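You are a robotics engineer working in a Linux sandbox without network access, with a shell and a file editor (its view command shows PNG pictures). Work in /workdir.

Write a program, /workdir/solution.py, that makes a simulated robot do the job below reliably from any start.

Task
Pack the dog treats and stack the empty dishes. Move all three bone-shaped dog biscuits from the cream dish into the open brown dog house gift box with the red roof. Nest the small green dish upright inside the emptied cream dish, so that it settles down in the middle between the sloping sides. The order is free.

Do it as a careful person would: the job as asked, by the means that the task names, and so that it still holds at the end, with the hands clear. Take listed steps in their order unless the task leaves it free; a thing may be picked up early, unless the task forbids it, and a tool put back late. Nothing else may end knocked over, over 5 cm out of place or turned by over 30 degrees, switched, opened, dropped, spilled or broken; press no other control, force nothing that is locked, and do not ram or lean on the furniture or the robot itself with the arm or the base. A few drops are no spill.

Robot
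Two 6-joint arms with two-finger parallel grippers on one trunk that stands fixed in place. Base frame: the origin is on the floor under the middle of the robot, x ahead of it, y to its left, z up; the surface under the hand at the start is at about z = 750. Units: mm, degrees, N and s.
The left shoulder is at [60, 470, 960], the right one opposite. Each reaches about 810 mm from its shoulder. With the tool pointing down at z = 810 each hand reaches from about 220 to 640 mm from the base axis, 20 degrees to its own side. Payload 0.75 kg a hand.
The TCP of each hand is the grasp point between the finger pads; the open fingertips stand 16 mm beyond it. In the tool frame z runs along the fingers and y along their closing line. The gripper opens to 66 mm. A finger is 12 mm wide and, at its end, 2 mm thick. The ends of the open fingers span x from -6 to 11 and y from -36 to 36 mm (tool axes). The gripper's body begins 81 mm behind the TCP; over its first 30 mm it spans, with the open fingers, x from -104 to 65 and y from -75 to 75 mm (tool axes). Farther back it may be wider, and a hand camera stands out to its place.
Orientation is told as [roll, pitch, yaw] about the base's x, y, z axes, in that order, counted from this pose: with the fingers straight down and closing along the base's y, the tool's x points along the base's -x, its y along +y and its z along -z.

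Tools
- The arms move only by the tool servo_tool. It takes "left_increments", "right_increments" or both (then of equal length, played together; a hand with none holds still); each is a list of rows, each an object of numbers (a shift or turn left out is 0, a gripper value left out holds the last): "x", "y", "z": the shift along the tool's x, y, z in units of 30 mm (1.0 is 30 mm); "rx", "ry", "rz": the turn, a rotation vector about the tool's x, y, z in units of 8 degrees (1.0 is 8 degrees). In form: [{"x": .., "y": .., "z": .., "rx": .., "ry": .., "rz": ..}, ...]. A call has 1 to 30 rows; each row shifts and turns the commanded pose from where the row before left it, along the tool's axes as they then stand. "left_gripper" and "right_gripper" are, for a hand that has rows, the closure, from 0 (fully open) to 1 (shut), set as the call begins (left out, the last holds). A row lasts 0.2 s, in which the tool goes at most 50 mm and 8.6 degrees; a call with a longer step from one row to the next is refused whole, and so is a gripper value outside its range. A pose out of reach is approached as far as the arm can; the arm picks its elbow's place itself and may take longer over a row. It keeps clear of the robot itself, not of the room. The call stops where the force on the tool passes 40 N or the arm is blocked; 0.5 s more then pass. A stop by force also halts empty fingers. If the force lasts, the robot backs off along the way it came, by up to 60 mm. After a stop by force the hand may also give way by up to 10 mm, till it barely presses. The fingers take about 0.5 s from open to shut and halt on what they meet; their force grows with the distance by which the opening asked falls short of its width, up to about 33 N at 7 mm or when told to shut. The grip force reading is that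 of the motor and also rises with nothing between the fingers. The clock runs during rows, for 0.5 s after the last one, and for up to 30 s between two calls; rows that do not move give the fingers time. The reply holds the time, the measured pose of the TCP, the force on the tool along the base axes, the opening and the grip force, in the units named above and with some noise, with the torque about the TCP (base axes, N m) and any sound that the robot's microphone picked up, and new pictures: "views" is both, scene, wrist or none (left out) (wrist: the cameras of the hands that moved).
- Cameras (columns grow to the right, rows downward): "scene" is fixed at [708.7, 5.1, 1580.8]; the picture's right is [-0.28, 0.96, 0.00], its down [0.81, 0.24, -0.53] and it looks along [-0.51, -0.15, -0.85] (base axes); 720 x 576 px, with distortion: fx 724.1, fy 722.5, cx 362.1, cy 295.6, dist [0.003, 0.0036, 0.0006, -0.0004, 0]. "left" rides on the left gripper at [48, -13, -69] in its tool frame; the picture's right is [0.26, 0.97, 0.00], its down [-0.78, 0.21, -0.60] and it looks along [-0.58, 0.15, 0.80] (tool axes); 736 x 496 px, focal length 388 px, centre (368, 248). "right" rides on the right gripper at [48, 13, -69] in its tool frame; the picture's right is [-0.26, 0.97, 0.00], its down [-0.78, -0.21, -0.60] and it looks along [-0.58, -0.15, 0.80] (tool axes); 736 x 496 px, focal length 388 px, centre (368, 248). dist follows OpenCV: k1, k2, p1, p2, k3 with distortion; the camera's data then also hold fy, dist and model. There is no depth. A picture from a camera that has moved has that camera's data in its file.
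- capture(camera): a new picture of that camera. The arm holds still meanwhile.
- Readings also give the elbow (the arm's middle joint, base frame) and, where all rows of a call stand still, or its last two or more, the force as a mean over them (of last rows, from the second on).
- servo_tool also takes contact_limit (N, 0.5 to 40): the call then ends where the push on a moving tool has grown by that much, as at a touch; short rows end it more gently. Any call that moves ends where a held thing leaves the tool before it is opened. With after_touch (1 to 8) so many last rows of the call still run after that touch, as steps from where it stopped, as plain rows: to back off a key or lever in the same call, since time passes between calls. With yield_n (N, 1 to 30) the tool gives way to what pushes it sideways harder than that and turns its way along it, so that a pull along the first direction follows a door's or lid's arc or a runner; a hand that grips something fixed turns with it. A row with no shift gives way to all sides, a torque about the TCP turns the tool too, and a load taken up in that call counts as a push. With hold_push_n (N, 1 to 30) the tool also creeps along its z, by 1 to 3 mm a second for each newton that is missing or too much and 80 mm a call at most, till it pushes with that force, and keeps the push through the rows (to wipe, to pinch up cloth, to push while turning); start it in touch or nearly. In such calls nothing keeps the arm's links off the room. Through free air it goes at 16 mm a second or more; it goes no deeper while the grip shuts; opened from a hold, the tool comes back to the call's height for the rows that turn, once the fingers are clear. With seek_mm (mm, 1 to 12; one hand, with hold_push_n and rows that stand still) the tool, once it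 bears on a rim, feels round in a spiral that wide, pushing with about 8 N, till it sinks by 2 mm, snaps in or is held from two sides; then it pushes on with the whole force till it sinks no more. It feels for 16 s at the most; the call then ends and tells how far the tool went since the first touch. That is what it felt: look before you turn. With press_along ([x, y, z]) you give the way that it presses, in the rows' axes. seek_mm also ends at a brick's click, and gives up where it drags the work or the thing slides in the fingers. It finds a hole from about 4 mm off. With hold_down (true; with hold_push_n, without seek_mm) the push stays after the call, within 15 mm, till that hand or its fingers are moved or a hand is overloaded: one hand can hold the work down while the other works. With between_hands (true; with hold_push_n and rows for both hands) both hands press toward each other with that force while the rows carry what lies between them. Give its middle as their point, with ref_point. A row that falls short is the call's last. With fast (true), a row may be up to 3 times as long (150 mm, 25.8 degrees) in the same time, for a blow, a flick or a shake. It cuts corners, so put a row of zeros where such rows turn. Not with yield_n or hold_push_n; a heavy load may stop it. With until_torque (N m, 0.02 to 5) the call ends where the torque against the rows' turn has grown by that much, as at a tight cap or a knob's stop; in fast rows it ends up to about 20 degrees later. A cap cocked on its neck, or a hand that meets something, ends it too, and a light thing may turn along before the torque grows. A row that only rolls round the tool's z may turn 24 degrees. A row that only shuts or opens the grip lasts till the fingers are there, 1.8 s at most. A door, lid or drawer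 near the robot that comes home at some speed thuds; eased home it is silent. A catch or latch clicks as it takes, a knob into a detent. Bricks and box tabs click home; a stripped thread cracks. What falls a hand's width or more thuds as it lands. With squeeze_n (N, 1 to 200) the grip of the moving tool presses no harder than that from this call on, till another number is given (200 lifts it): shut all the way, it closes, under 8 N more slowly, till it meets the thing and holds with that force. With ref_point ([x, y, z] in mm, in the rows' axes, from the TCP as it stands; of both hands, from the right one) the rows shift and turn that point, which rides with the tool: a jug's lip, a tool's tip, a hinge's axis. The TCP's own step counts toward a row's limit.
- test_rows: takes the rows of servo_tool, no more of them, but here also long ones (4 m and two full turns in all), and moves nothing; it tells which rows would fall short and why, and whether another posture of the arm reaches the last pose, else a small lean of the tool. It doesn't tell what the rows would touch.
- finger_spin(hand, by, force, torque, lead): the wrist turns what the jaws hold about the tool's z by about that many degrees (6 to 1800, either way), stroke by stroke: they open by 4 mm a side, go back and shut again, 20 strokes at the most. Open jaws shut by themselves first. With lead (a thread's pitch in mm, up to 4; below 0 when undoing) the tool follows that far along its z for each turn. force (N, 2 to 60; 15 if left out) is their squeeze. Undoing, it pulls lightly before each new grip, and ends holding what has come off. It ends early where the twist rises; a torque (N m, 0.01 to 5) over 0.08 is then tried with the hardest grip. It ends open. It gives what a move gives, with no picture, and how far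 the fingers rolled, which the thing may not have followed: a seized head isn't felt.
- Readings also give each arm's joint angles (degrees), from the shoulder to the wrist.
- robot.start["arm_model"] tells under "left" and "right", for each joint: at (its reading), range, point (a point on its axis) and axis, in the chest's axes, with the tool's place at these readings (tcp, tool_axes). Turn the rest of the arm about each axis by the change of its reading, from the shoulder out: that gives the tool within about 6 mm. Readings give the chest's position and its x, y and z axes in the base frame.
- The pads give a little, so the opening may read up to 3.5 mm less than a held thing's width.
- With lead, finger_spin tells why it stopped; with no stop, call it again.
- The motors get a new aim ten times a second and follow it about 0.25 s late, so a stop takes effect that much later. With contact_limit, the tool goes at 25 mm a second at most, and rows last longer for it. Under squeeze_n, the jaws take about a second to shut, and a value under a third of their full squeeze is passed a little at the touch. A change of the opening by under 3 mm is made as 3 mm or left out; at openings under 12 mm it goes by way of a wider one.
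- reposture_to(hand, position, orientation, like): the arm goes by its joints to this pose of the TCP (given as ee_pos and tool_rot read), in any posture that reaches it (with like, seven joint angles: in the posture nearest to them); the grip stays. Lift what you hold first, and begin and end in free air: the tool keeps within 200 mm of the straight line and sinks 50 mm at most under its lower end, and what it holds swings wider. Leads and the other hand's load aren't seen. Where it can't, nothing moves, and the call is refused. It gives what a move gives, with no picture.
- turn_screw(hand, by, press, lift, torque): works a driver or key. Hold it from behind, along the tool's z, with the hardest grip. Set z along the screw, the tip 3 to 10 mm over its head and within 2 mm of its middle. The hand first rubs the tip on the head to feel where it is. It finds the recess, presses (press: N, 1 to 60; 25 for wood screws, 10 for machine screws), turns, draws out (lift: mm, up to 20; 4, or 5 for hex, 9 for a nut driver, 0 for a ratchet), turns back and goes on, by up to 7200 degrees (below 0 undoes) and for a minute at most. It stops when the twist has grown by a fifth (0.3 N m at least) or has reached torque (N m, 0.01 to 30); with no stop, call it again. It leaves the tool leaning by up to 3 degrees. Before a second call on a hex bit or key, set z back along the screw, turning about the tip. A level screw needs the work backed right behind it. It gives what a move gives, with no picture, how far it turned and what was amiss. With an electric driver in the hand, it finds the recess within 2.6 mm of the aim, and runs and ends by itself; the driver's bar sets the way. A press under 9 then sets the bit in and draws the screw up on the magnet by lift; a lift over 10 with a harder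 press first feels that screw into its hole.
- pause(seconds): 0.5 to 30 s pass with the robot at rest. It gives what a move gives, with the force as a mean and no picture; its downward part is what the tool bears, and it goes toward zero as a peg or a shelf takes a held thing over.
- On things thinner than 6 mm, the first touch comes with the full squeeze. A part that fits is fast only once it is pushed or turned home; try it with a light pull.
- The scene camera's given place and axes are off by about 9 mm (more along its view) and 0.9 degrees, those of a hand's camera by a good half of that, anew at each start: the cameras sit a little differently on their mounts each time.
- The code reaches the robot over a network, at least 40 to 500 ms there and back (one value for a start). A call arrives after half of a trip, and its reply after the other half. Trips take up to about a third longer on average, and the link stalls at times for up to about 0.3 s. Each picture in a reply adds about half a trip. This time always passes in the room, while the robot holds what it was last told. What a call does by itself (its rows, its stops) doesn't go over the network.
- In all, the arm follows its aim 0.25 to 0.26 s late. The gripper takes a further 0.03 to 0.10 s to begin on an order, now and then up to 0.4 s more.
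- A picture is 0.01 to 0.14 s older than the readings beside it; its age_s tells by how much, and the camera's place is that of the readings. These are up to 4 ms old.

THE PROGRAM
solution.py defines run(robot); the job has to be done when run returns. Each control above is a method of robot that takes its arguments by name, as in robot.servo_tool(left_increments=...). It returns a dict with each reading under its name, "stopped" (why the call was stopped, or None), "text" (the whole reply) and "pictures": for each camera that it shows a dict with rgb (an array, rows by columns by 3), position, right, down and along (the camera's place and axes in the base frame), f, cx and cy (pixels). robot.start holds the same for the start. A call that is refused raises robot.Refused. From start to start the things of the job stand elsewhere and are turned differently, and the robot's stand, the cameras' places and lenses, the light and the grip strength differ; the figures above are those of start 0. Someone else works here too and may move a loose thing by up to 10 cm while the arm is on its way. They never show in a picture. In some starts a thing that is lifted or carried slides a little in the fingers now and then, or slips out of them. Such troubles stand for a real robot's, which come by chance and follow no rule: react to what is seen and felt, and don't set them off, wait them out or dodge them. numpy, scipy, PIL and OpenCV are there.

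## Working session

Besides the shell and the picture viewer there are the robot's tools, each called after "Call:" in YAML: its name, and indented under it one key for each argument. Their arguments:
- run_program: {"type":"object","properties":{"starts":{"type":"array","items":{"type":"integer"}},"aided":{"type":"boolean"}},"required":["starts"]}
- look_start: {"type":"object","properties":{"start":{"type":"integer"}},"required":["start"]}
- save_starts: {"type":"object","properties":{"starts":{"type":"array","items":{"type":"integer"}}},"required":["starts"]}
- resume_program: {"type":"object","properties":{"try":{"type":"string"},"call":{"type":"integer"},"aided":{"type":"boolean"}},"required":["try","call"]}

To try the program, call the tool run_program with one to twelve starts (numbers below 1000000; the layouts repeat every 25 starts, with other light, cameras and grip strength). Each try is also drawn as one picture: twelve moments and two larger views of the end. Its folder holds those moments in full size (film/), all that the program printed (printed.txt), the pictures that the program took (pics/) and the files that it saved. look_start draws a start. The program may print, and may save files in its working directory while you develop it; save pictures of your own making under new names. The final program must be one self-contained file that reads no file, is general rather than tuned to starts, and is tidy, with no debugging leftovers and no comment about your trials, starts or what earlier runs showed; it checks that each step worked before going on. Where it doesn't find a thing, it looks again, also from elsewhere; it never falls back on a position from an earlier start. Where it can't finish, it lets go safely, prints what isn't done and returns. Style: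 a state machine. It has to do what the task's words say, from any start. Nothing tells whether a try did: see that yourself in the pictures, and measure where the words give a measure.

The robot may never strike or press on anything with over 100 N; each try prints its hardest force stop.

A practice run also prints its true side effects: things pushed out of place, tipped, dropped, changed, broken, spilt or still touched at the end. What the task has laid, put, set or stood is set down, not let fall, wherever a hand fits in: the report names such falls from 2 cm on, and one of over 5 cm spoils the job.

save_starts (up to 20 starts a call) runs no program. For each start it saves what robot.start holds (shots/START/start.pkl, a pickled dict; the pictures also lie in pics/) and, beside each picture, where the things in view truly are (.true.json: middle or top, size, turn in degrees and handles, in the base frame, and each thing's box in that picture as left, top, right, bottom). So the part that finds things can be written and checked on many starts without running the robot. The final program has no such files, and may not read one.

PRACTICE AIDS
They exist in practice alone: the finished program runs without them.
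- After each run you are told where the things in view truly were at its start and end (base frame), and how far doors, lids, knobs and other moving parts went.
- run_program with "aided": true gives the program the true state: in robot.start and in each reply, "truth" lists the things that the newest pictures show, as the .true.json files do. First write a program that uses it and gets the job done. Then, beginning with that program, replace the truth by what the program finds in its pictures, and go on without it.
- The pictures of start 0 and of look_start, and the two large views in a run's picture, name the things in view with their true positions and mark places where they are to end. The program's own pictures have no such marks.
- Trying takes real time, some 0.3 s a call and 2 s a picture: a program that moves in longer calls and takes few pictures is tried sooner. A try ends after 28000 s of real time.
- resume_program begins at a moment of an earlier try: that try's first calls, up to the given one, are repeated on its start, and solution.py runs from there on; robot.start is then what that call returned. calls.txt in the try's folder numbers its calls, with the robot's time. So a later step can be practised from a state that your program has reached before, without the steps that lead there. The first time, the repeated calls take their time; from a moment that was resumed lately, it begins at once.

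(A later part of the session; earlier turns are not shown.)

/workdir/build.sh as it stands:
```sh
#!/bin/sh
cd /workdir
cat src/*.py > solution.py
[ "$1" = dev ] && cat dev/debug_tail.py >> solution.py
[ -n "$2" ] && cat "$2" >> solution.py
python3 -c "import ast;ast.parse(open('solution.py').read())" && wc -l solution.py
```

Call:
run_program:
  starts: [402,403,404,405,406,407]
  aided: true

```text
start 402: the program ran to its end; ended at 234 s after 87 calls; force stops 0; side effects: none; picture: runs/021_start402/film.png
truly, at the start (base frame, mm): dog biscuit middle [328.0, -46.0, 761.0], turned -87.0 degrees; dog house gift box middle [531.0, -38.0, 794.0], turned -136.0 degrees; dog biscuit middle [350.0, -50.0, 761.0], turned -94.0 degrees; dog biscuit middle [372.0, -54.0, 761.0], turned -88.0 degrees; bead dish middle [343.0, -317.0, 765.0], turned 76.0 degrees; treat dish middle [350.0, -50.0, 766.0], turned -90.0 degrees; gift box roof middle [546.0, -53.0, 850.0], turned to 200.0 degrees (shut 0.0, open 200.0); white card scrap middle [583.0, -240.0, 750.0], its own corners [[541.0, -185.0, 750.0], [541.0, -293.0, 750.0], [625.0, -294.0, 750.0], [625.0, -186.0, 750.0]], 100% lying open; small acrylic block middle [586.0, -370.0, 762.0], turned -85.0 degrees; stamping platform lid middle [545.0, 190.0, 764.0], turned to -0.3 degrees (shut 0.0, open 180.0); stamping platform middle [549.0, 190.0, 759.0], turned -90.0 degrees; woof word stamp middle [565.0, 185.0, 760.0], turned 90.0 degrees
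truly, at the end (base frame, mm): dog house gift box middle [531.0, -37.0, 794.0], turned -135.0 degrees; dog biscuit middle [537.0, -43.0, 759.0], turned 57.0 degrees; bead dish middle [352.0, -45.0, 772.0], turned 119.0 degrees; treat dish middle [351.0, -46.0, 766.0], turned -90.0 degrees; small acrylic block middle [586.0, -370.0, 762.0], turned -85.0 degrees; stamp scrubbing pad middle [520.0, -660.0, 757.0], turned -90.0 degrees; stamping platform lid middle [545.0, 190.0, 764.0], turned to -0.3 degrees (shut 0.0, open 180.0); white card scrap middle [583.0, -240.0, 750.0], its own corners [[541.0, -185.0, 750.0], [541.0, -293.0, 750.0], [625.0, -294.0, 750.0], [625.0, -186.0, 750.0]], 100% lying open
truly, parts that move: gift box roof turns from 0 (shut) to 200 (open) degrees: 200 at the start, 200 to 200 on the way, 200 at the end; stamping platform lid turns from 0 (shut) to 180 (open) degrees: -0.3 at the start, -0.3 to -0.3 on the way, -0.3 at the end
[53] FAULT 402 28
[56] Setback: the right arm stopped: the held thing left the tool
[67] Setback: something is in the way of the fingers
[87] Done: the biscuits are in the box and the green dish is nested in the cream dish.
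calls 87 real s 303 cpu s 21

start 403: the program ran to its end; ended at 188 s after 64 calls; force stops 0; side effects: none; picture: runs/021_start403/film.png
truly, at the start (base frame, mm): dog biscuit middle [378.0, 4.0, 761.0], turned -87.0 degrees; dog house gift box middle [568.0, 10.0, 794.0], turned -15.0 degrees; dog biscuit middle [400.0, 0.0, 761.0], turned -94.0 degrees; dog biscuit middle [422.0, -4.0, 761.0], turned -88.0 degrees; bead dish middle [395.0, -257.0, 765.0], turned 100.0 degrees; treat dish middle [400.0, 0.0, 766.0], turned -90.0 degrees; gift box roof middle [573.0, 31.0, 850.0], turned to 200.0 degrees (shut 0.0, open 200.0); stamping platform lid middle [595.0, 240.0, 764.0], turned to -0.3 degrees (shut 0.0, open 180.0); stamping platform middle [599.0, 240.0, 759.0], turned -90.0 degrees; white card scrap middle [633.0, -190.0, 750.0], its own corners [[591.0, -135.0, 750.0], [591.0, -243.0, 750.0], [675.0, -244.0, 750.0], [675.0, -136.0, 750.0]], 100% lying open; woof word stamp middle [615.0, 235.0, 760.0], turned 90.0 degrees; small acrylic block middle [636.0, -320.0, 762.0], turned -85.0 degrees
truly, at the end (base frame, mm): dog biscuit middle [570.0, -6.0, 755.0], turned 166.0 degrees; dog house gift box middle [568.0, 10.0, 794.0], turned -15.0 degrees; dog biscuit middle [570.0, -3.0, 764.0], turned 167.0 degrees; dog biscuit middle [572.0, -1.0, 773.0], turned 168.0 degrees; bead dish middle [402.0, 3.0, 772.0], turned 136.0 degrees; treat dish middle [402.0, 7.0, 766.0], turned -92.0 degrees; cream card middle [540.0, 430.0, 750.0], its own corners [[500.0, 480.0, 750.0], [507.0, 375.0, 750.0], [581.0, 380.0, 750.0], [573.0, 485.0, 750.0]], 100% lying open; kraft card middle [550.0, 560.0, 750.0], its own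 corners [[518.0, 615.0, 750.0], [509.0, 511.0, 750.0], [582.0, 504.0, 750.0], [592.0, 609.0, 750.0]], 100% lying open; stamp scrubbing pad middle [570.0, -610.0, 757.0], turned -90.0 degrees; small acrylic block middle [636.0, -320.0, 762.0], turned -85.0 degrees
truly, parts that move: gift box roof turns from 0 (shut) to 200 (open) degrees: 200 at the start, 200 to 200 on the way, 200 at the end; stamping platform lid turns from 0 (shut) to 180 (open) degrees: -0.3 at the start, -0.3 to -0.3 on the way, -0.3 at the end
[55] FAULT 403 38
[58] Setback: the right arm stopped: the held thing left the tool
[64] Done: the biscuits are in the box and the green dish is nested in the cream dish.
calls 64 real s 246 cpu s 15

start 404: the program ran to its end; ended at 311 s after 94 calls; force stops 0; side effects: none; picture: runs/021_start404/film.png
truly, at the start (base frame, mm): dog biscuit middle [328.0, 54.0, 761.0], turned -87.0 degrees; dog house gift box middle [566.0, 46.0, 794.0], turned 164.0 degrees; dog biscuit middle [350.0, 50.0, 761.0], turned -94.0 degrees; dog biscuit middle [372.0, 46.0, 761.0], turned -88.0 degrees; bead dish middle [367.0, -222.0, 765.0], turned 61.0 degrees; treat dish middle [350.0, 50.0, 766.0], turned -90.0 degrees; gift box roof middle [560.0, 25.0, 850.0], turned to 200.0 degrees (shut 0.0, open 200.0); stamping platform lid middle [545.0, 290.0, 764.0], turned to -0.3 degrees (shut 0.0, open 180.0); white card scrap middle [583.0, -139.0, 750.0], its own corners [[541.0, -85.0, 750.0], [541.0, -193.0, 750.0], [625.0, -194.0, 750.0], [625.0, -86.0, 750.0]], 100% lying open; stamping platform middle [549.0, 290.0, 759.0], turned -90.0 degrees; woof word stamp middle [565.0, 285.0, 760.0], turned 90.0 degrees; small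 acrylic block middle [586.0, -270.0, 762.0], turned -85.0 degrees; dog stamp middle [672.0, -251.0, 769.0], turned -90.0 degrees
truly, at the end (base frame, mm): dog house gift box middle [566.0, 46.0, 794.0], turned 164.0 degrees; dog biscuit middle [583.0, 59.0, 764.0], turned -17.0 degrees; dog biscuit middle [580.0, 58.0, 773.0], turned -21.0 degrees; bead dish middle [352.0, 53.0, 772.0], turned 163.0 degrees; treat dish middle [350.0, 51.0, 766.0], turned -89.0 degrees; stamp scrubbing pad middle [520.0, -560.0, 757.0], turned -90.0 degrees; stamping platform lid middle [545.0, 290.0, 764.0], turned to -0.3 degrees (shut 0.0, open 180.0); stamping platform middle [549.0, 290.0, 759.0], turned -90.0 degrees; small acrylic block middle [586.0, -270.0, 762.0], turned -85.0 degrees
truly, parts that move: gift box roof turns from 0 (shut) to 200 (open) degrees: 200 at the start, 200 to 200 on the way, 200 at the end; stamping platform lid turns from 0 (shut) to 180 (open) degrees: -0.3 at the start, -0.3 to -0.3 on the way, -0.3 at the end
[44] Setback: the green dish is no longer where it was
[55] FAULT 404 48
[58] Setback: the right arm stopped: the held thing left the tool
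[68] Setback: the green dish is no longer where it was
[74] Setback: there is no safe grip on the green dish
[94] Done: the biscuits are in the box and the green dish is nested in the cream dish.
calls 94 real s 393 cpu s 26

start 405: the program ran to its end; ended at 213 s after 79 calls; force stops 0; side effects: none; picture: runs/021_start405/film.png
truly, at the start (base frame, mm): dog biscuit middle [328.0, 4.0, 761.0], turned -87.0 degrees; dog house gift box middle [507.0, 74.0, 794.0], turned 72.0 degrees; dog biscuit middle [350.0, 0.0, 761.0], turned -94.0 degrees; dog biscuit middle [372.0, -4.0, 761.0], turned -88.0 degrees; bead dish middle [355.0, -279.0, 765.0], turned 31.0 degrees; treat dish middle [350.0, 0.0, 766.0], turned -90.0 degrees; gift box roof middle [486.0, 80.0, 850.0], turned to 200.0 degrees (shut 0.0, open 200.0); white card scrap middle [583.0, -190.0, 750.0], its own corners [[541.0, -135.0, 750.0], [541.0, -243.0, 750.0], [625.0, -244.0, 750.0], [625.0, -136.0, 750.0]], 100% lying open; stamping platform lid middle [545.0, 240.0, 764.0], turned to -0.3 degrees (shut 0.0, open 180.0); small acrylic block middle [586.0, -320.0, 762.0], turned -85.0 degrees; stamping platform middle [549.0, 240.0, 759.0], turned -90.0 degrees; woof word stamp middle [565.0, 235.0, 760.0], turned 90.0 degrees; dog stamp middle [672.0, -302.0, 769.0], turned -90.0 degrees; large acrylic block middle [673.0, -303.0, 758.0], turned 90.0 degrees
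truly, at the end (base frame, mm): dog house gift box middle [507.0, 74.0, 794.0], turned 72.0 degrees; bead dish middle [350.0, 2.0, 772.0], turned 78.0 degrees; treat dish middle [350.0, 0.0, 766.0], turned -90.0 degrees; cream card middle [490.0, 430.0, 750.0], its own corners [[450.0, 480.0, 750.0], [457.0, 375.0, 750.0], [531.0, 380.0, 750.0], [523.0, 485.0, 750.0]], 100% lying open; kraft card middle [500.0, 560.0, 750.0], its own corners [[468.0, 615.0, 750.0], [459.0, 511.0, 750.0], [532.0, 504.0, 750.0], [542.0, 609.0, 750.0]], 100% lying open; stamp scrubbing pad middle [520.0, -610.0, 757.0], turned -90.0 degrees; small acrylic block middle [586.0, -320.0, 762.0], turned -85.0 degrees; stamping platform lid middle [545.0, 240.0, 764.0], turned to -0.3 degrees (shut 0.0, open 180.0); stamping platform middle [549.0, 240.0, 759.0], turned -90.0 degrees; woof word stamp middle [565.0, 235.0, 760.0], turned 90.0 degrees
truly, parts that move: gift box roof turns from 0 (shut) to 200 (open) degrees: 200 at the start, 200 to 200 on the way, 200 at the end; stamping platform lid turns from 0 (shut) to 180 (open) degrees: -0.3 at the start, -0.3 to -0.3 on the way, -0.3 at the end
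[56] FAULT 405 58
[59] Setback: the right arm stopped: the held thing left the tool
[79] Done: the biscuits are in the box and the green dish is nested in the cream dish.
calls 79 real s 286 cpu s 19

start 406: the program ran to its end; ended at 265 s after 104 calls; force stops 0; side effects: none; picture: runs/021_start406/film.png
truly, at the start (base frame, mm): dog biscuit middle [328.0, -46.0, 761.0], turned -87.0 degrees; dog house gift box middle [658.0, -72.0, 794.0], turned 86.0 degrees; dog biscuit middle [350.0, -50.0, 761.0], turned -94.0 degrees; dog biscuit middle [372.0, -54.0, 761.0], turned -88.0 degrees; bead dish middle [290.0, -254.0, 765.0], turned 22.0 degrees; treat dish middle [350.0, -50.0, 766.0], turned -90.0 degrees; stamping platform lid middle [545.0, 190.0, 764.0], turned to -0.3 degrees (shut 0.0, open 180.0); gift box roof middle [636.0, -71.0, 850.0], turned to 200.0 degrees (shut 0.0, open 200.0); stamping platform middle [549.0, 190.0, 759.0], turned -90.0 degrees; woof word stamp middle [565.0, 185.0, 760.0], turned 90.0 degrees; white card scrap middle [583.0, -240.0, 750.0], its own corners [[541.0, -185.0, 750.0], [541.0, -293.0, 750.0], [625.0, -294.0, 750.0], [625.0, -186.0, 750.0]], 100% lying open
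truly, at the end (base frame, mm): dog biscuit middle [684.0, -83.0, 764.0], turned -96.0 degrees; dog house gift box middle [658.0, -72.0, 794.0], turned 86.0 degrees; dog biscuit middle [683.0, -80.0, 755.0], turned 85.0 degrees; dog biscuit middle [648.0, -83.0, 759.0], turned 174.0 degrees; bead dish middle [352.0, -50.0, 772.0], turned 97.0 degrees; treat dish middle [351.0, -51.0, 766.0], turned -89.0 degrees; cream card middle [490.0, 380.0, 750.0], its own corners [[450.0, 430.0, 750.0], [457.0, 325.0, 750.0], [531.0, 330.0, 750.0], [523.0, 435.0, 750.0]], 100% lying open; kraft card middle [500.0, 510.0, 750.0], its own corners [[468.0, 565.0, 750.0], [459.0, 461.0, 750.0], [532.0, 454.0, 750.0], [542.0, 559.0, 750.0]], 100% lying open; small acrylic block middle [586.0, -370.0, 762.0], turned -85.0 degrees; stamp scrubbing pad middle [520.0, -660.0, 757.0], turned -90.0 degrees; white card scrap middle [583.0, -240.0, 750.0], its own corners [[541.0, -185.0, 750.0], [541.0, -293.0, 750.0], [625.0, -294.0, 750.0], [625.0, -186.0, 750.0]], 100% lying open; blue card blank middle [650.0, 460.0, 750.0], its own corners [[572.0, 562.0, 750.0], [580.0, 352.0, 750.0], [728.0, 357.0, 750.0], [720.0, 567.0, 750.0]], 100% lying open; black ink pad middle [679.0, -454.0, 760.0], turned -109.0 degrees; dog stamp middle [672.0, -352.0, 769.0], turned -90.0 degrees
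truly, parts that move: stamping platform lid turns from 0 (shut) to 180 (open) degrees: -0.3 at the start, -0.3 to -0.3 on the way, -0.3 at the end; gift box roof turns from 0 (shut) to 200 (open) degrees: 200 at the start, 200 to 200 on the way, 200 at the end
[56] FAULT 406 68
[59] Setback: the right arm stopped: the held thing left the tool
[104] Done: the biscuits are in the box and the green dish is nested in the cream dish.
calls 104 real s 356 cpu s 21

start 407: the program ran to its end; ended at 186 s after 74 calls; force stops 0; side effects: none; picture: runs/021_start407/film.png
truly, at the start (base frame, mm): dog biscuit middle [328.0, 4.0, 761.0], turned -87.0 degrees; dog house gift box middle [522.0, -28.0, 794.0], turned -83.0 degrees; dog biscuit middle [350.0, 0.0, 761.0], turned -94.0 degrees; dog biscuit middle [372.0, -4.0, 761.0], turned -88.0 degrees; bead dish middle [304.0, -161.0, 765.0], turned 104.0 degrees; treat dish middle [350.0, 0.0, 766.0], turned -90.0 degrees; gift box roof middle [544.0, -25.0, 850.0], turned to 200.0 degrees (shut 0.0, open 200.0); stamping platform lid middle [545.0, 240.0, 764.0], turned to -0.3 degrees (shut 0.0, open 180.0); stamping platform middle [549.0, 240.0, 759.0], turned -90.0 degrees
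truly, at the end (base frame, mm): dog biscuit middle [504.0, -27.0, 755.0], turned -100.0 degrees; dog house gift box middle [522.0, -28.0, 794.0], turned -83.0 degrees; dog biscuit middle [503.0, -29.0, 764.0], turned -93.0 degrees; dog biscuit middle [504.0, -29.0, 773.0], turned -85.0 degrees; bead dish middle [351.0, 0.0, 772.0], turned 178.0 degrees; treat dish middle [350.0, 0.0, 766.0], turned -90.0 degrees; cream card middle [490.0, 430.0, 750.0], its own corners [[449.0, 480.0, 750.0], [457.0, 375.0, 750.0], [531.0, 380.0, 750.0], [523.0, 485.0, 750.0]], 100% lying open; kraft card middle [500.0, 560.0, 750.0], its own corners [[468.0, 616.0, 750.0], [459.0, 511.0, 750.0], [532.0, 504.0, 750.0], [541.0, 609.0, 750.0]], 100% lying open; stamp scrubbing pad middle [520.0, -610.0, 757.0], turned -90.0 degrees; small acrylic block middle [586.0, -320.0, 762.0], turned -85.0 degrees; stamping platform lid middle [545.0, 240.0, 764.0], turned to -0.3 degrees (shut 0.0, open 180.0); stamping platform middle [549.0, 240.0, 759.0], turned -90.0 degrees; woof word stamp middle [565.0, 235.0, 760.0], turned 90.0 degrees; blue card blank middle [650.0, 510.0, 750.0], its own corners [[572.0, 612.0, 750.0], [580.0, 402.0, 750.0], [728.0, 408.0, 750.0], [720.0, 618.0, 750.0]], 100% lying open
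truly, parts that move: gift box roof turns from 0 (shut) to 200 (open) degrees: 200 at the start, 200 to 200 on the way, 200 at the end; stamping platform lid turns from 0 (shut) to 180 (open) degrees: -0.3 at the start, -0.3 to -0.3 on the way, -0.3 at the end
[49] FAULT 407 80
[52] Setback: the right arm stopped: the held thing left the tool
[74] Done: the biscuits are in the box and the green dish is nested in the cream dish.
calls 74 real s 247 cpu s 18
```

```bash
cd /workdir && ./build.sh && wc -l solution.py && awk 'length>120' solution.py | wc -l && ls && ls runs 2>/dev/null | tail
```

```text
1623 solution.py
1623 solution.py
0
build.sh
dev
pics
runs
shots
solution.py
src
start0
tab.py
020_start442
020_start445
020_start451
020_start453
021_start402
021_start403
021_start404
021_start405
021_start406
021_start407
```

```bash
cd /workdir && cat src/10_base.py src/20_vision.py
```

```text
"""Pack three dog biscuits into the dog house box and nest the green dish in the cream dish.

Things are found by fitting their outlines to the pictures. The hands close in on them under
their own cameras, and a state machine checks each step before it goes on.
Units: mm, degrees, N. A pose is a 4 x 4 matrix; most helpers also take a stack of poses.
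"""
from collections import namedtuple

import cv2
import numpy as np
from scipy.spatial.transform import Rotation

TABLE_Z = 750.0
UP = np.array([0.0, 0.0, 1.0])


class Setback(Exception):
    """A step did not work out."""


class Lost(Setback):
    """A thing is not where it was last seen."""

    def __init__(self, message, last_seen):
        super().__init__(message)
        self.last_seen = last_seen


# ---------------------------------------------------------------------------- geometry

def turn(x=0.0, y=0.0, z=0.0):
    """The rotation matrix of a rotation vector."""
    vector = np.stack(np.broadcast_arrays(x, y, z), -1).astype(float)
    return Rotation.from_rotvec(vector, degrees=True).as_matrix()


def turn_between(first, second):
    """The rotation vector that takes one pose's axes to another's, in the first's axes."""
    return Rotation.from_matrix(transposed(axes(first)) @ axes(second)).as_rotvec(degrees=True)


def transposed(rotation):
    return np.swapaxes(rotation, -1, -2)


def frame(position=(0, 0, 0), rotation=np.eye(3)):
    pose = np.zeros(np.broadcast_shapes(np.shape(position)[:-1], rotation.shape[:-2]) + (4, 4))
    pose[..., :3, :3], pose[..., :3, 3], pose[..., 3, 3] = rotation, position, 1.0
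    return pose


def place(pose):
    return pose[..., :3, 3]


def axes(pose):
    return pose[..., :3, :3]


def inverse(pose):
    back = transposed(axes(pose))
    return frame(-(back @ place(pose)[..., None])[..., 0], back)


def apply(pose, points):
    origin = place(pose)[:, None] if pose.ndim > 2 else place(pose)
    return np.asarray(points, float) @ transposed(axes(pose)) + origin


def shifted(pose, shift):
    return frame(place(pose) + shift, axes(pose))


def backed(tool, distance):
    """A tool pose drawn back along the fingers."""
    return shifted(tool, -distance * tool[..., :3, 2])


def upright(x, y, z=TABLE_Z, yaw=0.0):
    return frame((x, y, z), turn(z=yaw))


def bearing(vector):
    return np.degrees(np.arctan2(vector[..., 1], vector[..., 0]))


def yaw_of(pose):
    return bearing(pose[..., :3, 0])


def tilt_of(pose):
    return np.degrees(np.arccos(np.clip(pose[..., 2, 2], -1, 1)))


def length(vectors):
    return np.linalg.norm(vectors, axis=-1)


def apart(first, second):
    """The level distance between two poses."""
    return length(first[..., :2, 3] - second[..., :2, 3])


def unit(vectors):
    return vectors / np.maximum(length(vectors), 1e-9)[..., None]


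def ramp(value, low, high):
    return np.clip((value - low) / (high - low), 0.0, 1.0)


def excess(value, limit):
    return np.maximum(value - limit, 0.0)


def ring(radius, z, count=48):
    angle = np.linspace(0, 2 * np.pi, count, endpoint=False)
    return np.stack([radius * np.cos(angle), radius * np.sin(angle), np.full(count, float(z))], 1)


def line_between(first, second, count=12):
    """Poses along the straight way from one pose to another, both included."""
    part = np.linspace(0, 1, count)[:, None]
    return frame(place(first) + part * (place(second) - place(first)),
                 axes(first) @ turn(*(part * turn_between(first, second)).T))


def lines_through(*poses):
    return np.concatenate([line_between(first, second) for first, second in zip(poses, poses[1:])])


def level_grid(middle, radius, z, step):
    """A square grid of places on a level plane."""
    line = np.arange(-radius, radius + step, step)
    x, y = np.meshgrid(middle[0] + line, middle[1] + line)
    return np.stack([x, y, np.full(x.shape, z)], -1)


def gap_to_block(*beyond):
    """The distance to a block, from how far a point lies beyond its faces along each axis."""
    beyond = np.broadcast_arrays(*beyond)
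    return np.sqrt(sum(np.square(np.maximum(each, 0)) for each in beyond)) + np.minimum(np.max(beyond, axis=0), 0)


# ---------------------------------------------------------------------------- pictures

class View:
    """A picture with its camera, and maps of how well each pixel has each thing's colour."""

    # With these colours, an edge at which the colour isn't seen to end still counts by so much.
    FAINT = {"cream": 0.25}

    def __init__(self, picture, pose, cast):
        self.pose = pose
        self.focal = np.array([picture["f"], picture.get("fy", picture["f"])], float)
        self.centre = np.array([picture["cx"], picture["cy"]], float) - 0.5
        self.rgb, reddish, yellowish = hues(picture)
        reddish, yellowish = reddish - cast[0], yellowish - cast[1]
        lit = ramp(self.rgb.max(axis=2), 20, 35)
        self.colours = {
            "red": ramp(reddish, 0.45, 0.7) * ramp(-yellowish, -0.4, -0.2) * lit,
            "kraft": ramp(yellowish, 0.12, 0.25) * ramp(reddish, 0.05, 0.15),
            "cream": np.interp(reddish + yellowish, (-0.02, 0.08, 0.2, 0.25, 0.4), (0, 0.78, 1, 1, 0)),
            "warm": ramp(reddish + yellowish, 0.2, 0.45),
            "biscuit": ramp(reddish + yellowish, 0.45, 0.7) * ramp(yellowish, 0.22, 0.36) * lit,
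            "green": ramp(-reddish, 0.08, 0.17) * ramp(yellowish, -0.14, -0.06) * lit,
            "dark": 1 - ramp(self.rgb[..., 1] / np.percentile(self.rgb[..., 1], 75), 0.3, 0.62),
        }
        self.washed = ramp(self.rgb[..., 1], 235, 250)
        self.free = np.zeros(self.rgb.shape[:2], np.uint8)
        self.free[4:-4, 4:-4] = 1

    def project(self, points):
        seen = apply(inverse(self.pose), points)
        return seen[..., :2] / np.maximum(seen[..., 2:], 1.0) * self.focal + self.centre

    def rays(self, pixels):
        return unit(np.c_[(pixels - self.centre) / self.focal, np.ones(len(pixels))] @ axes(self.pose).T)

    def scale_at(self, point):
        """Pixels to the millimetre."""
        return self.focal[0] / max(apply(inverse(self.pose), point)[2], 30.0)

    def is_close(self, pose):
        return self.scale_at(place(pose)) > 2.0

    def hide(self, points, border=5):
        """Leave out the part of the picture that a convex body covers."""
        hull = cv2.convexHull(self.project(points).astype(np.int32))
        cv2.fillConvexPoly(self.free, hull, 0)
        cv2.polylines(self.free, [hull], True, 0, 2 * border)

    def shows(self, pixels):
        return read(self.free, pixels, cv2.INTER_NEAREST) > 0

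    def slid_to(self, pose, z):
        """A pose moved along the line of sight to a given height."""
        sight = place(pose) - place(self.pose)
        return shifted(pose, sight * (z - place(pose)[2]) / sight[2])

    def match(self, colour, pixels, if_washed):
        """How well pixels have a colour. A faint one can't be told where the picture is washed out."""
        match = read(self.colours[colour], pixels)
        return match + (colour in self.FAINT) * read(self.washed, pixels) * (if_washed - match)

    def edges(self, pixels, normals, colour, reach):
        """How far along each normal the best edge lies at which the colour ends, and its strength."""
        steps = np.arange(-np.ceil(reach) - 3, np.ceil(reach) + 3.1, 0.5)
        lines = pixels[:, None] + steps[:, None] * normals[:, None]
        along = read(self.rgb, lines)
        change = np.linalg.norm(along[:, 8:-4] - along[:, 4:-8], axis=2)
        steps = steps[6:-6]
        worth = np.minimum(change, 25 + 0.1 * change) * np.exp(-0.5 * (steps / reach) ** 2)
        worth[:, [0, -1]] = 0
        worth[:, 1:-1] *= (change[:, 1:-1] >= change[:, :-2]) & (change[:, 1:-1] > change[:, 2:])
        if colour:
            fall = self.match(colour, lines[:, :-12], 1.0) - self.match(colour, lines[:, 12:], 0.0)
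            worth *= np.maximum(fall > 0.4 * fall.max(axis=1, keepdims=True) + 0.05, self.FAINT.get(colour, 0.0))
        rows, best = np.arange(len(pixels)), np.clip(worth.argmax(axis=1), 1, len(steps) - 2)
        before, peak, after = (change[rows, best + k] for k in (-1, 0, 1))
        fine = 0.25 * (before - after) / np.minimum(before - 2 * peak + after, -1e-6)
        return steps[best] + np.clip(fine, -0.5, 0.5), worth[rows, best]


def read(image, pixels, blend=cv2.INTER_LINEAR):
    grid = np.asarray(pixels, np.float32)
    if grid.ndim == 2:
        return read(image, grid[None], blend)[0]
    return cv2.remap(image, grid[..., 0], grid[..., 1], blend)


def hues(picture):
    rgb = cv2.GaussianBlur(np.asarray(picture["rgb"], np.float32), (0, 0), 0.8)
    level = np.log(rgb + 4)
    return rgb, level[..., 0] - level[..., 1], level[..., 1] - level[..., 2]


def colour_cast(picture):
    """The hue that the grey table has in this camera."""
    rgb, reddish, yellowish = hues(picture)
    grey = (rgb[..., 1] > np.percentile(rgb[..., 1], 50)) & (rgb.max(axis=2) < 245)
    grey &= (abs(reddish) < 0.25) & (abs(yellowish) < 0.25)
    return (float(np.median(reddish[grey])), float(np.median(yellowish[grey]))) if grey.any() else (0.0, 0.0)


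def camera_pose(picture):
    basis = np.stack([picture["right"], picture["down"], picture["along"]], 1)
    return frame(picture["position"], Rotation.from_matrix(basis).as_matrix())


def correlate(image, kernel):
    return cv2.filter2D(image.astype(np.float32), -1, kernel.astype(np.float32), borderType=cv2.BORDER_CONSTANT)


def peaks(score, least, spacing, most):
    """The highest separate maxima of a map, as (row, column)."""
    score, found = score.copy(), []
    while len(found) < most and score.max() > least:
        row, column = np.unravel_index(score.argmax(), score.shape)
        found.append((row, column))
        cv2.circle(score, (int(column), int(row)), spacing, -1.0, -1)
    return found


# ---------------------------------------------------------------------------- outline fitting

Sighting = namedtuple("Sighting", "pose support shown")


def fit(view, shape, guess, spread, reach):
    """Move a shape till its outline lies on the picture's edges.

    spread is the doubt in the guess, along and about the base's axes, and reach that in its outline.
    The result tells what part of the outline is in view, and what part of that has an edge.
    """
    pose, change = guess, np.zeros(6)
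    stiffness = 1.0 / np.square(np.asarray(spread, float))
    scale = view.scale_at(place(guess))
    least = max(2.0, 0.8 * scale)
    for span in np.geomspace(max(reach * scale, least), least, 6).tolist() + [least, None]:
        points, normals, colours = shape.outline(view, pose)
        pixels = view.project(apply(pose, points))
        shown = view.shows(pixels) if len(points) else np.zeros(0, bool)
        if shown.sum() < 10:
            return Sighting(guess, 0.0, 0.0)
        offset, strength = np.zeros((2, len(points)))
        for colour in set(colours[shown]):
            part = shown & (colours == colour)
            offset[part], strength[part] = view.edges(pixels[part], normals[part], colour, span or 2 * least)
        if span is None:
            met = ramp(strength, 4, 14) * ramp(-abs(offset) / least, -1.0, -0.5)
            return Sighting(pose, met.sum() / shown.sum(), shown.mean())
        found = strength > 6
        points, normals = points[found], normals[found]
        targets = pixels[found] + normals * offset[found, None]
        for _ in range(3):
            places = apply(pose, points)
            pixels = view.project(places)
            miss = ((targets - pixels) * normals).sum(axis=1)
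            slope = np.stack([((view.project(places + 0.01 * way) - pixels) * normals).sum(axis=1) / 0.01
                              for way in np.eye(3)], 1)
            slope = np.c_[slope, np.radians(np.cross(places - place(pose), slope))]
            weight = 1.0 / (1.0 + (3.0 * miss / span) ** 2) / (0.5 * span) ** 2
            change += np.linalg.solve(slope.T * weight @ slope + np.diag(stiffness),
                                      slope.T @ (weight * miss) - stiffness * change)
            pose = frame(place(guess) + change[:3], turn(*change[3:]) @ axes(guess))


def merit(sighting):
    return sighting.support * np.sqrt(sighting.shown)


def believable(view, shape, sighting, least_shown=0.3):
    if sighting.support <= shape.SUPPORT or sighting.shown <= least_shown:
        return False
    return merit(sighting) > 0.8 or shape.looks_right(view, sighting.pose)


def distinct(view, shape, sightings):
    """The believable sightings, the best first and each thing once."""
    kept = []
    for each in sorted(sightings, key=merit, reverse=True):
        if believable(view, shape, each) and not any(shape.same(each.pose, other.pose) for other in kept):
            kept.append(each)
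    return kept


def find(view, shape, near, radius, spread):
    """Every sighting of a shape within a radius of a place."""
    guesses = shape.guesses(view, near, radius)
    return distinct(view, shape, [fit(view, shape, guess, spread, shape.REACH) for guess in guesses])


def find_again(view, shape, expected, spread, shifts):
    """The pose of a shape that is about where expected, or shifted by about one of shifts; None if it isn't."""
    best = fit(view, shape, expected, spread, shape.REACH)
    for shift in shifts:
        if best.support < 0.85:
            best = max(best, fit(view, shape, shifted(expected, shift), spread, shape.REACH), key=merit)
    return best.pose if believable(view, shape, best, 0.07) else None


def hull_outline(view, pose, corners, count):
    """Points spread along the outline of a convex body, with their outward normals in the picture."""
    places = apply(pose, corners)
    pixels, depth = view.project(places), np.maximum(apply(inverse(view.pose), places)[:, 2], 1.0)
    hull = cv2.convexHull(pixels.astype(np.float32), returnPoints=False)[:, 0]
    sides = pixels[np.roll(hull, -1)] - pixels[hull]
    ends = np.r_[0, np.cumsum(np.linalg.norm(sides, axis=1))]
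    at = np.interp((np.arange(count) + 0.5) / count * ends[-1], ends, np.arange(len(ends)))
    side, part = at.astype(int), at % 1
    first, second = hull[side], np.roll(hull, -1)[side]
    part = (part * depth[first] / (part * depth[first] + (1 - part) * depth[second]))[:, None]
    return corners[first] * (1 - part) + corners[second] * part, unit(sides[side])[:, ::-1] * [1, -1]


def across(view, pose, points, tangents):
    """Normals, in the picture, of edges that run through points along tangents."""
    step = view.project(apply(pose, points + 0.1 * tangents)) - view.project(apply(pose, points))
    return unit(step)[:, ::-1] * [1, -1]
```

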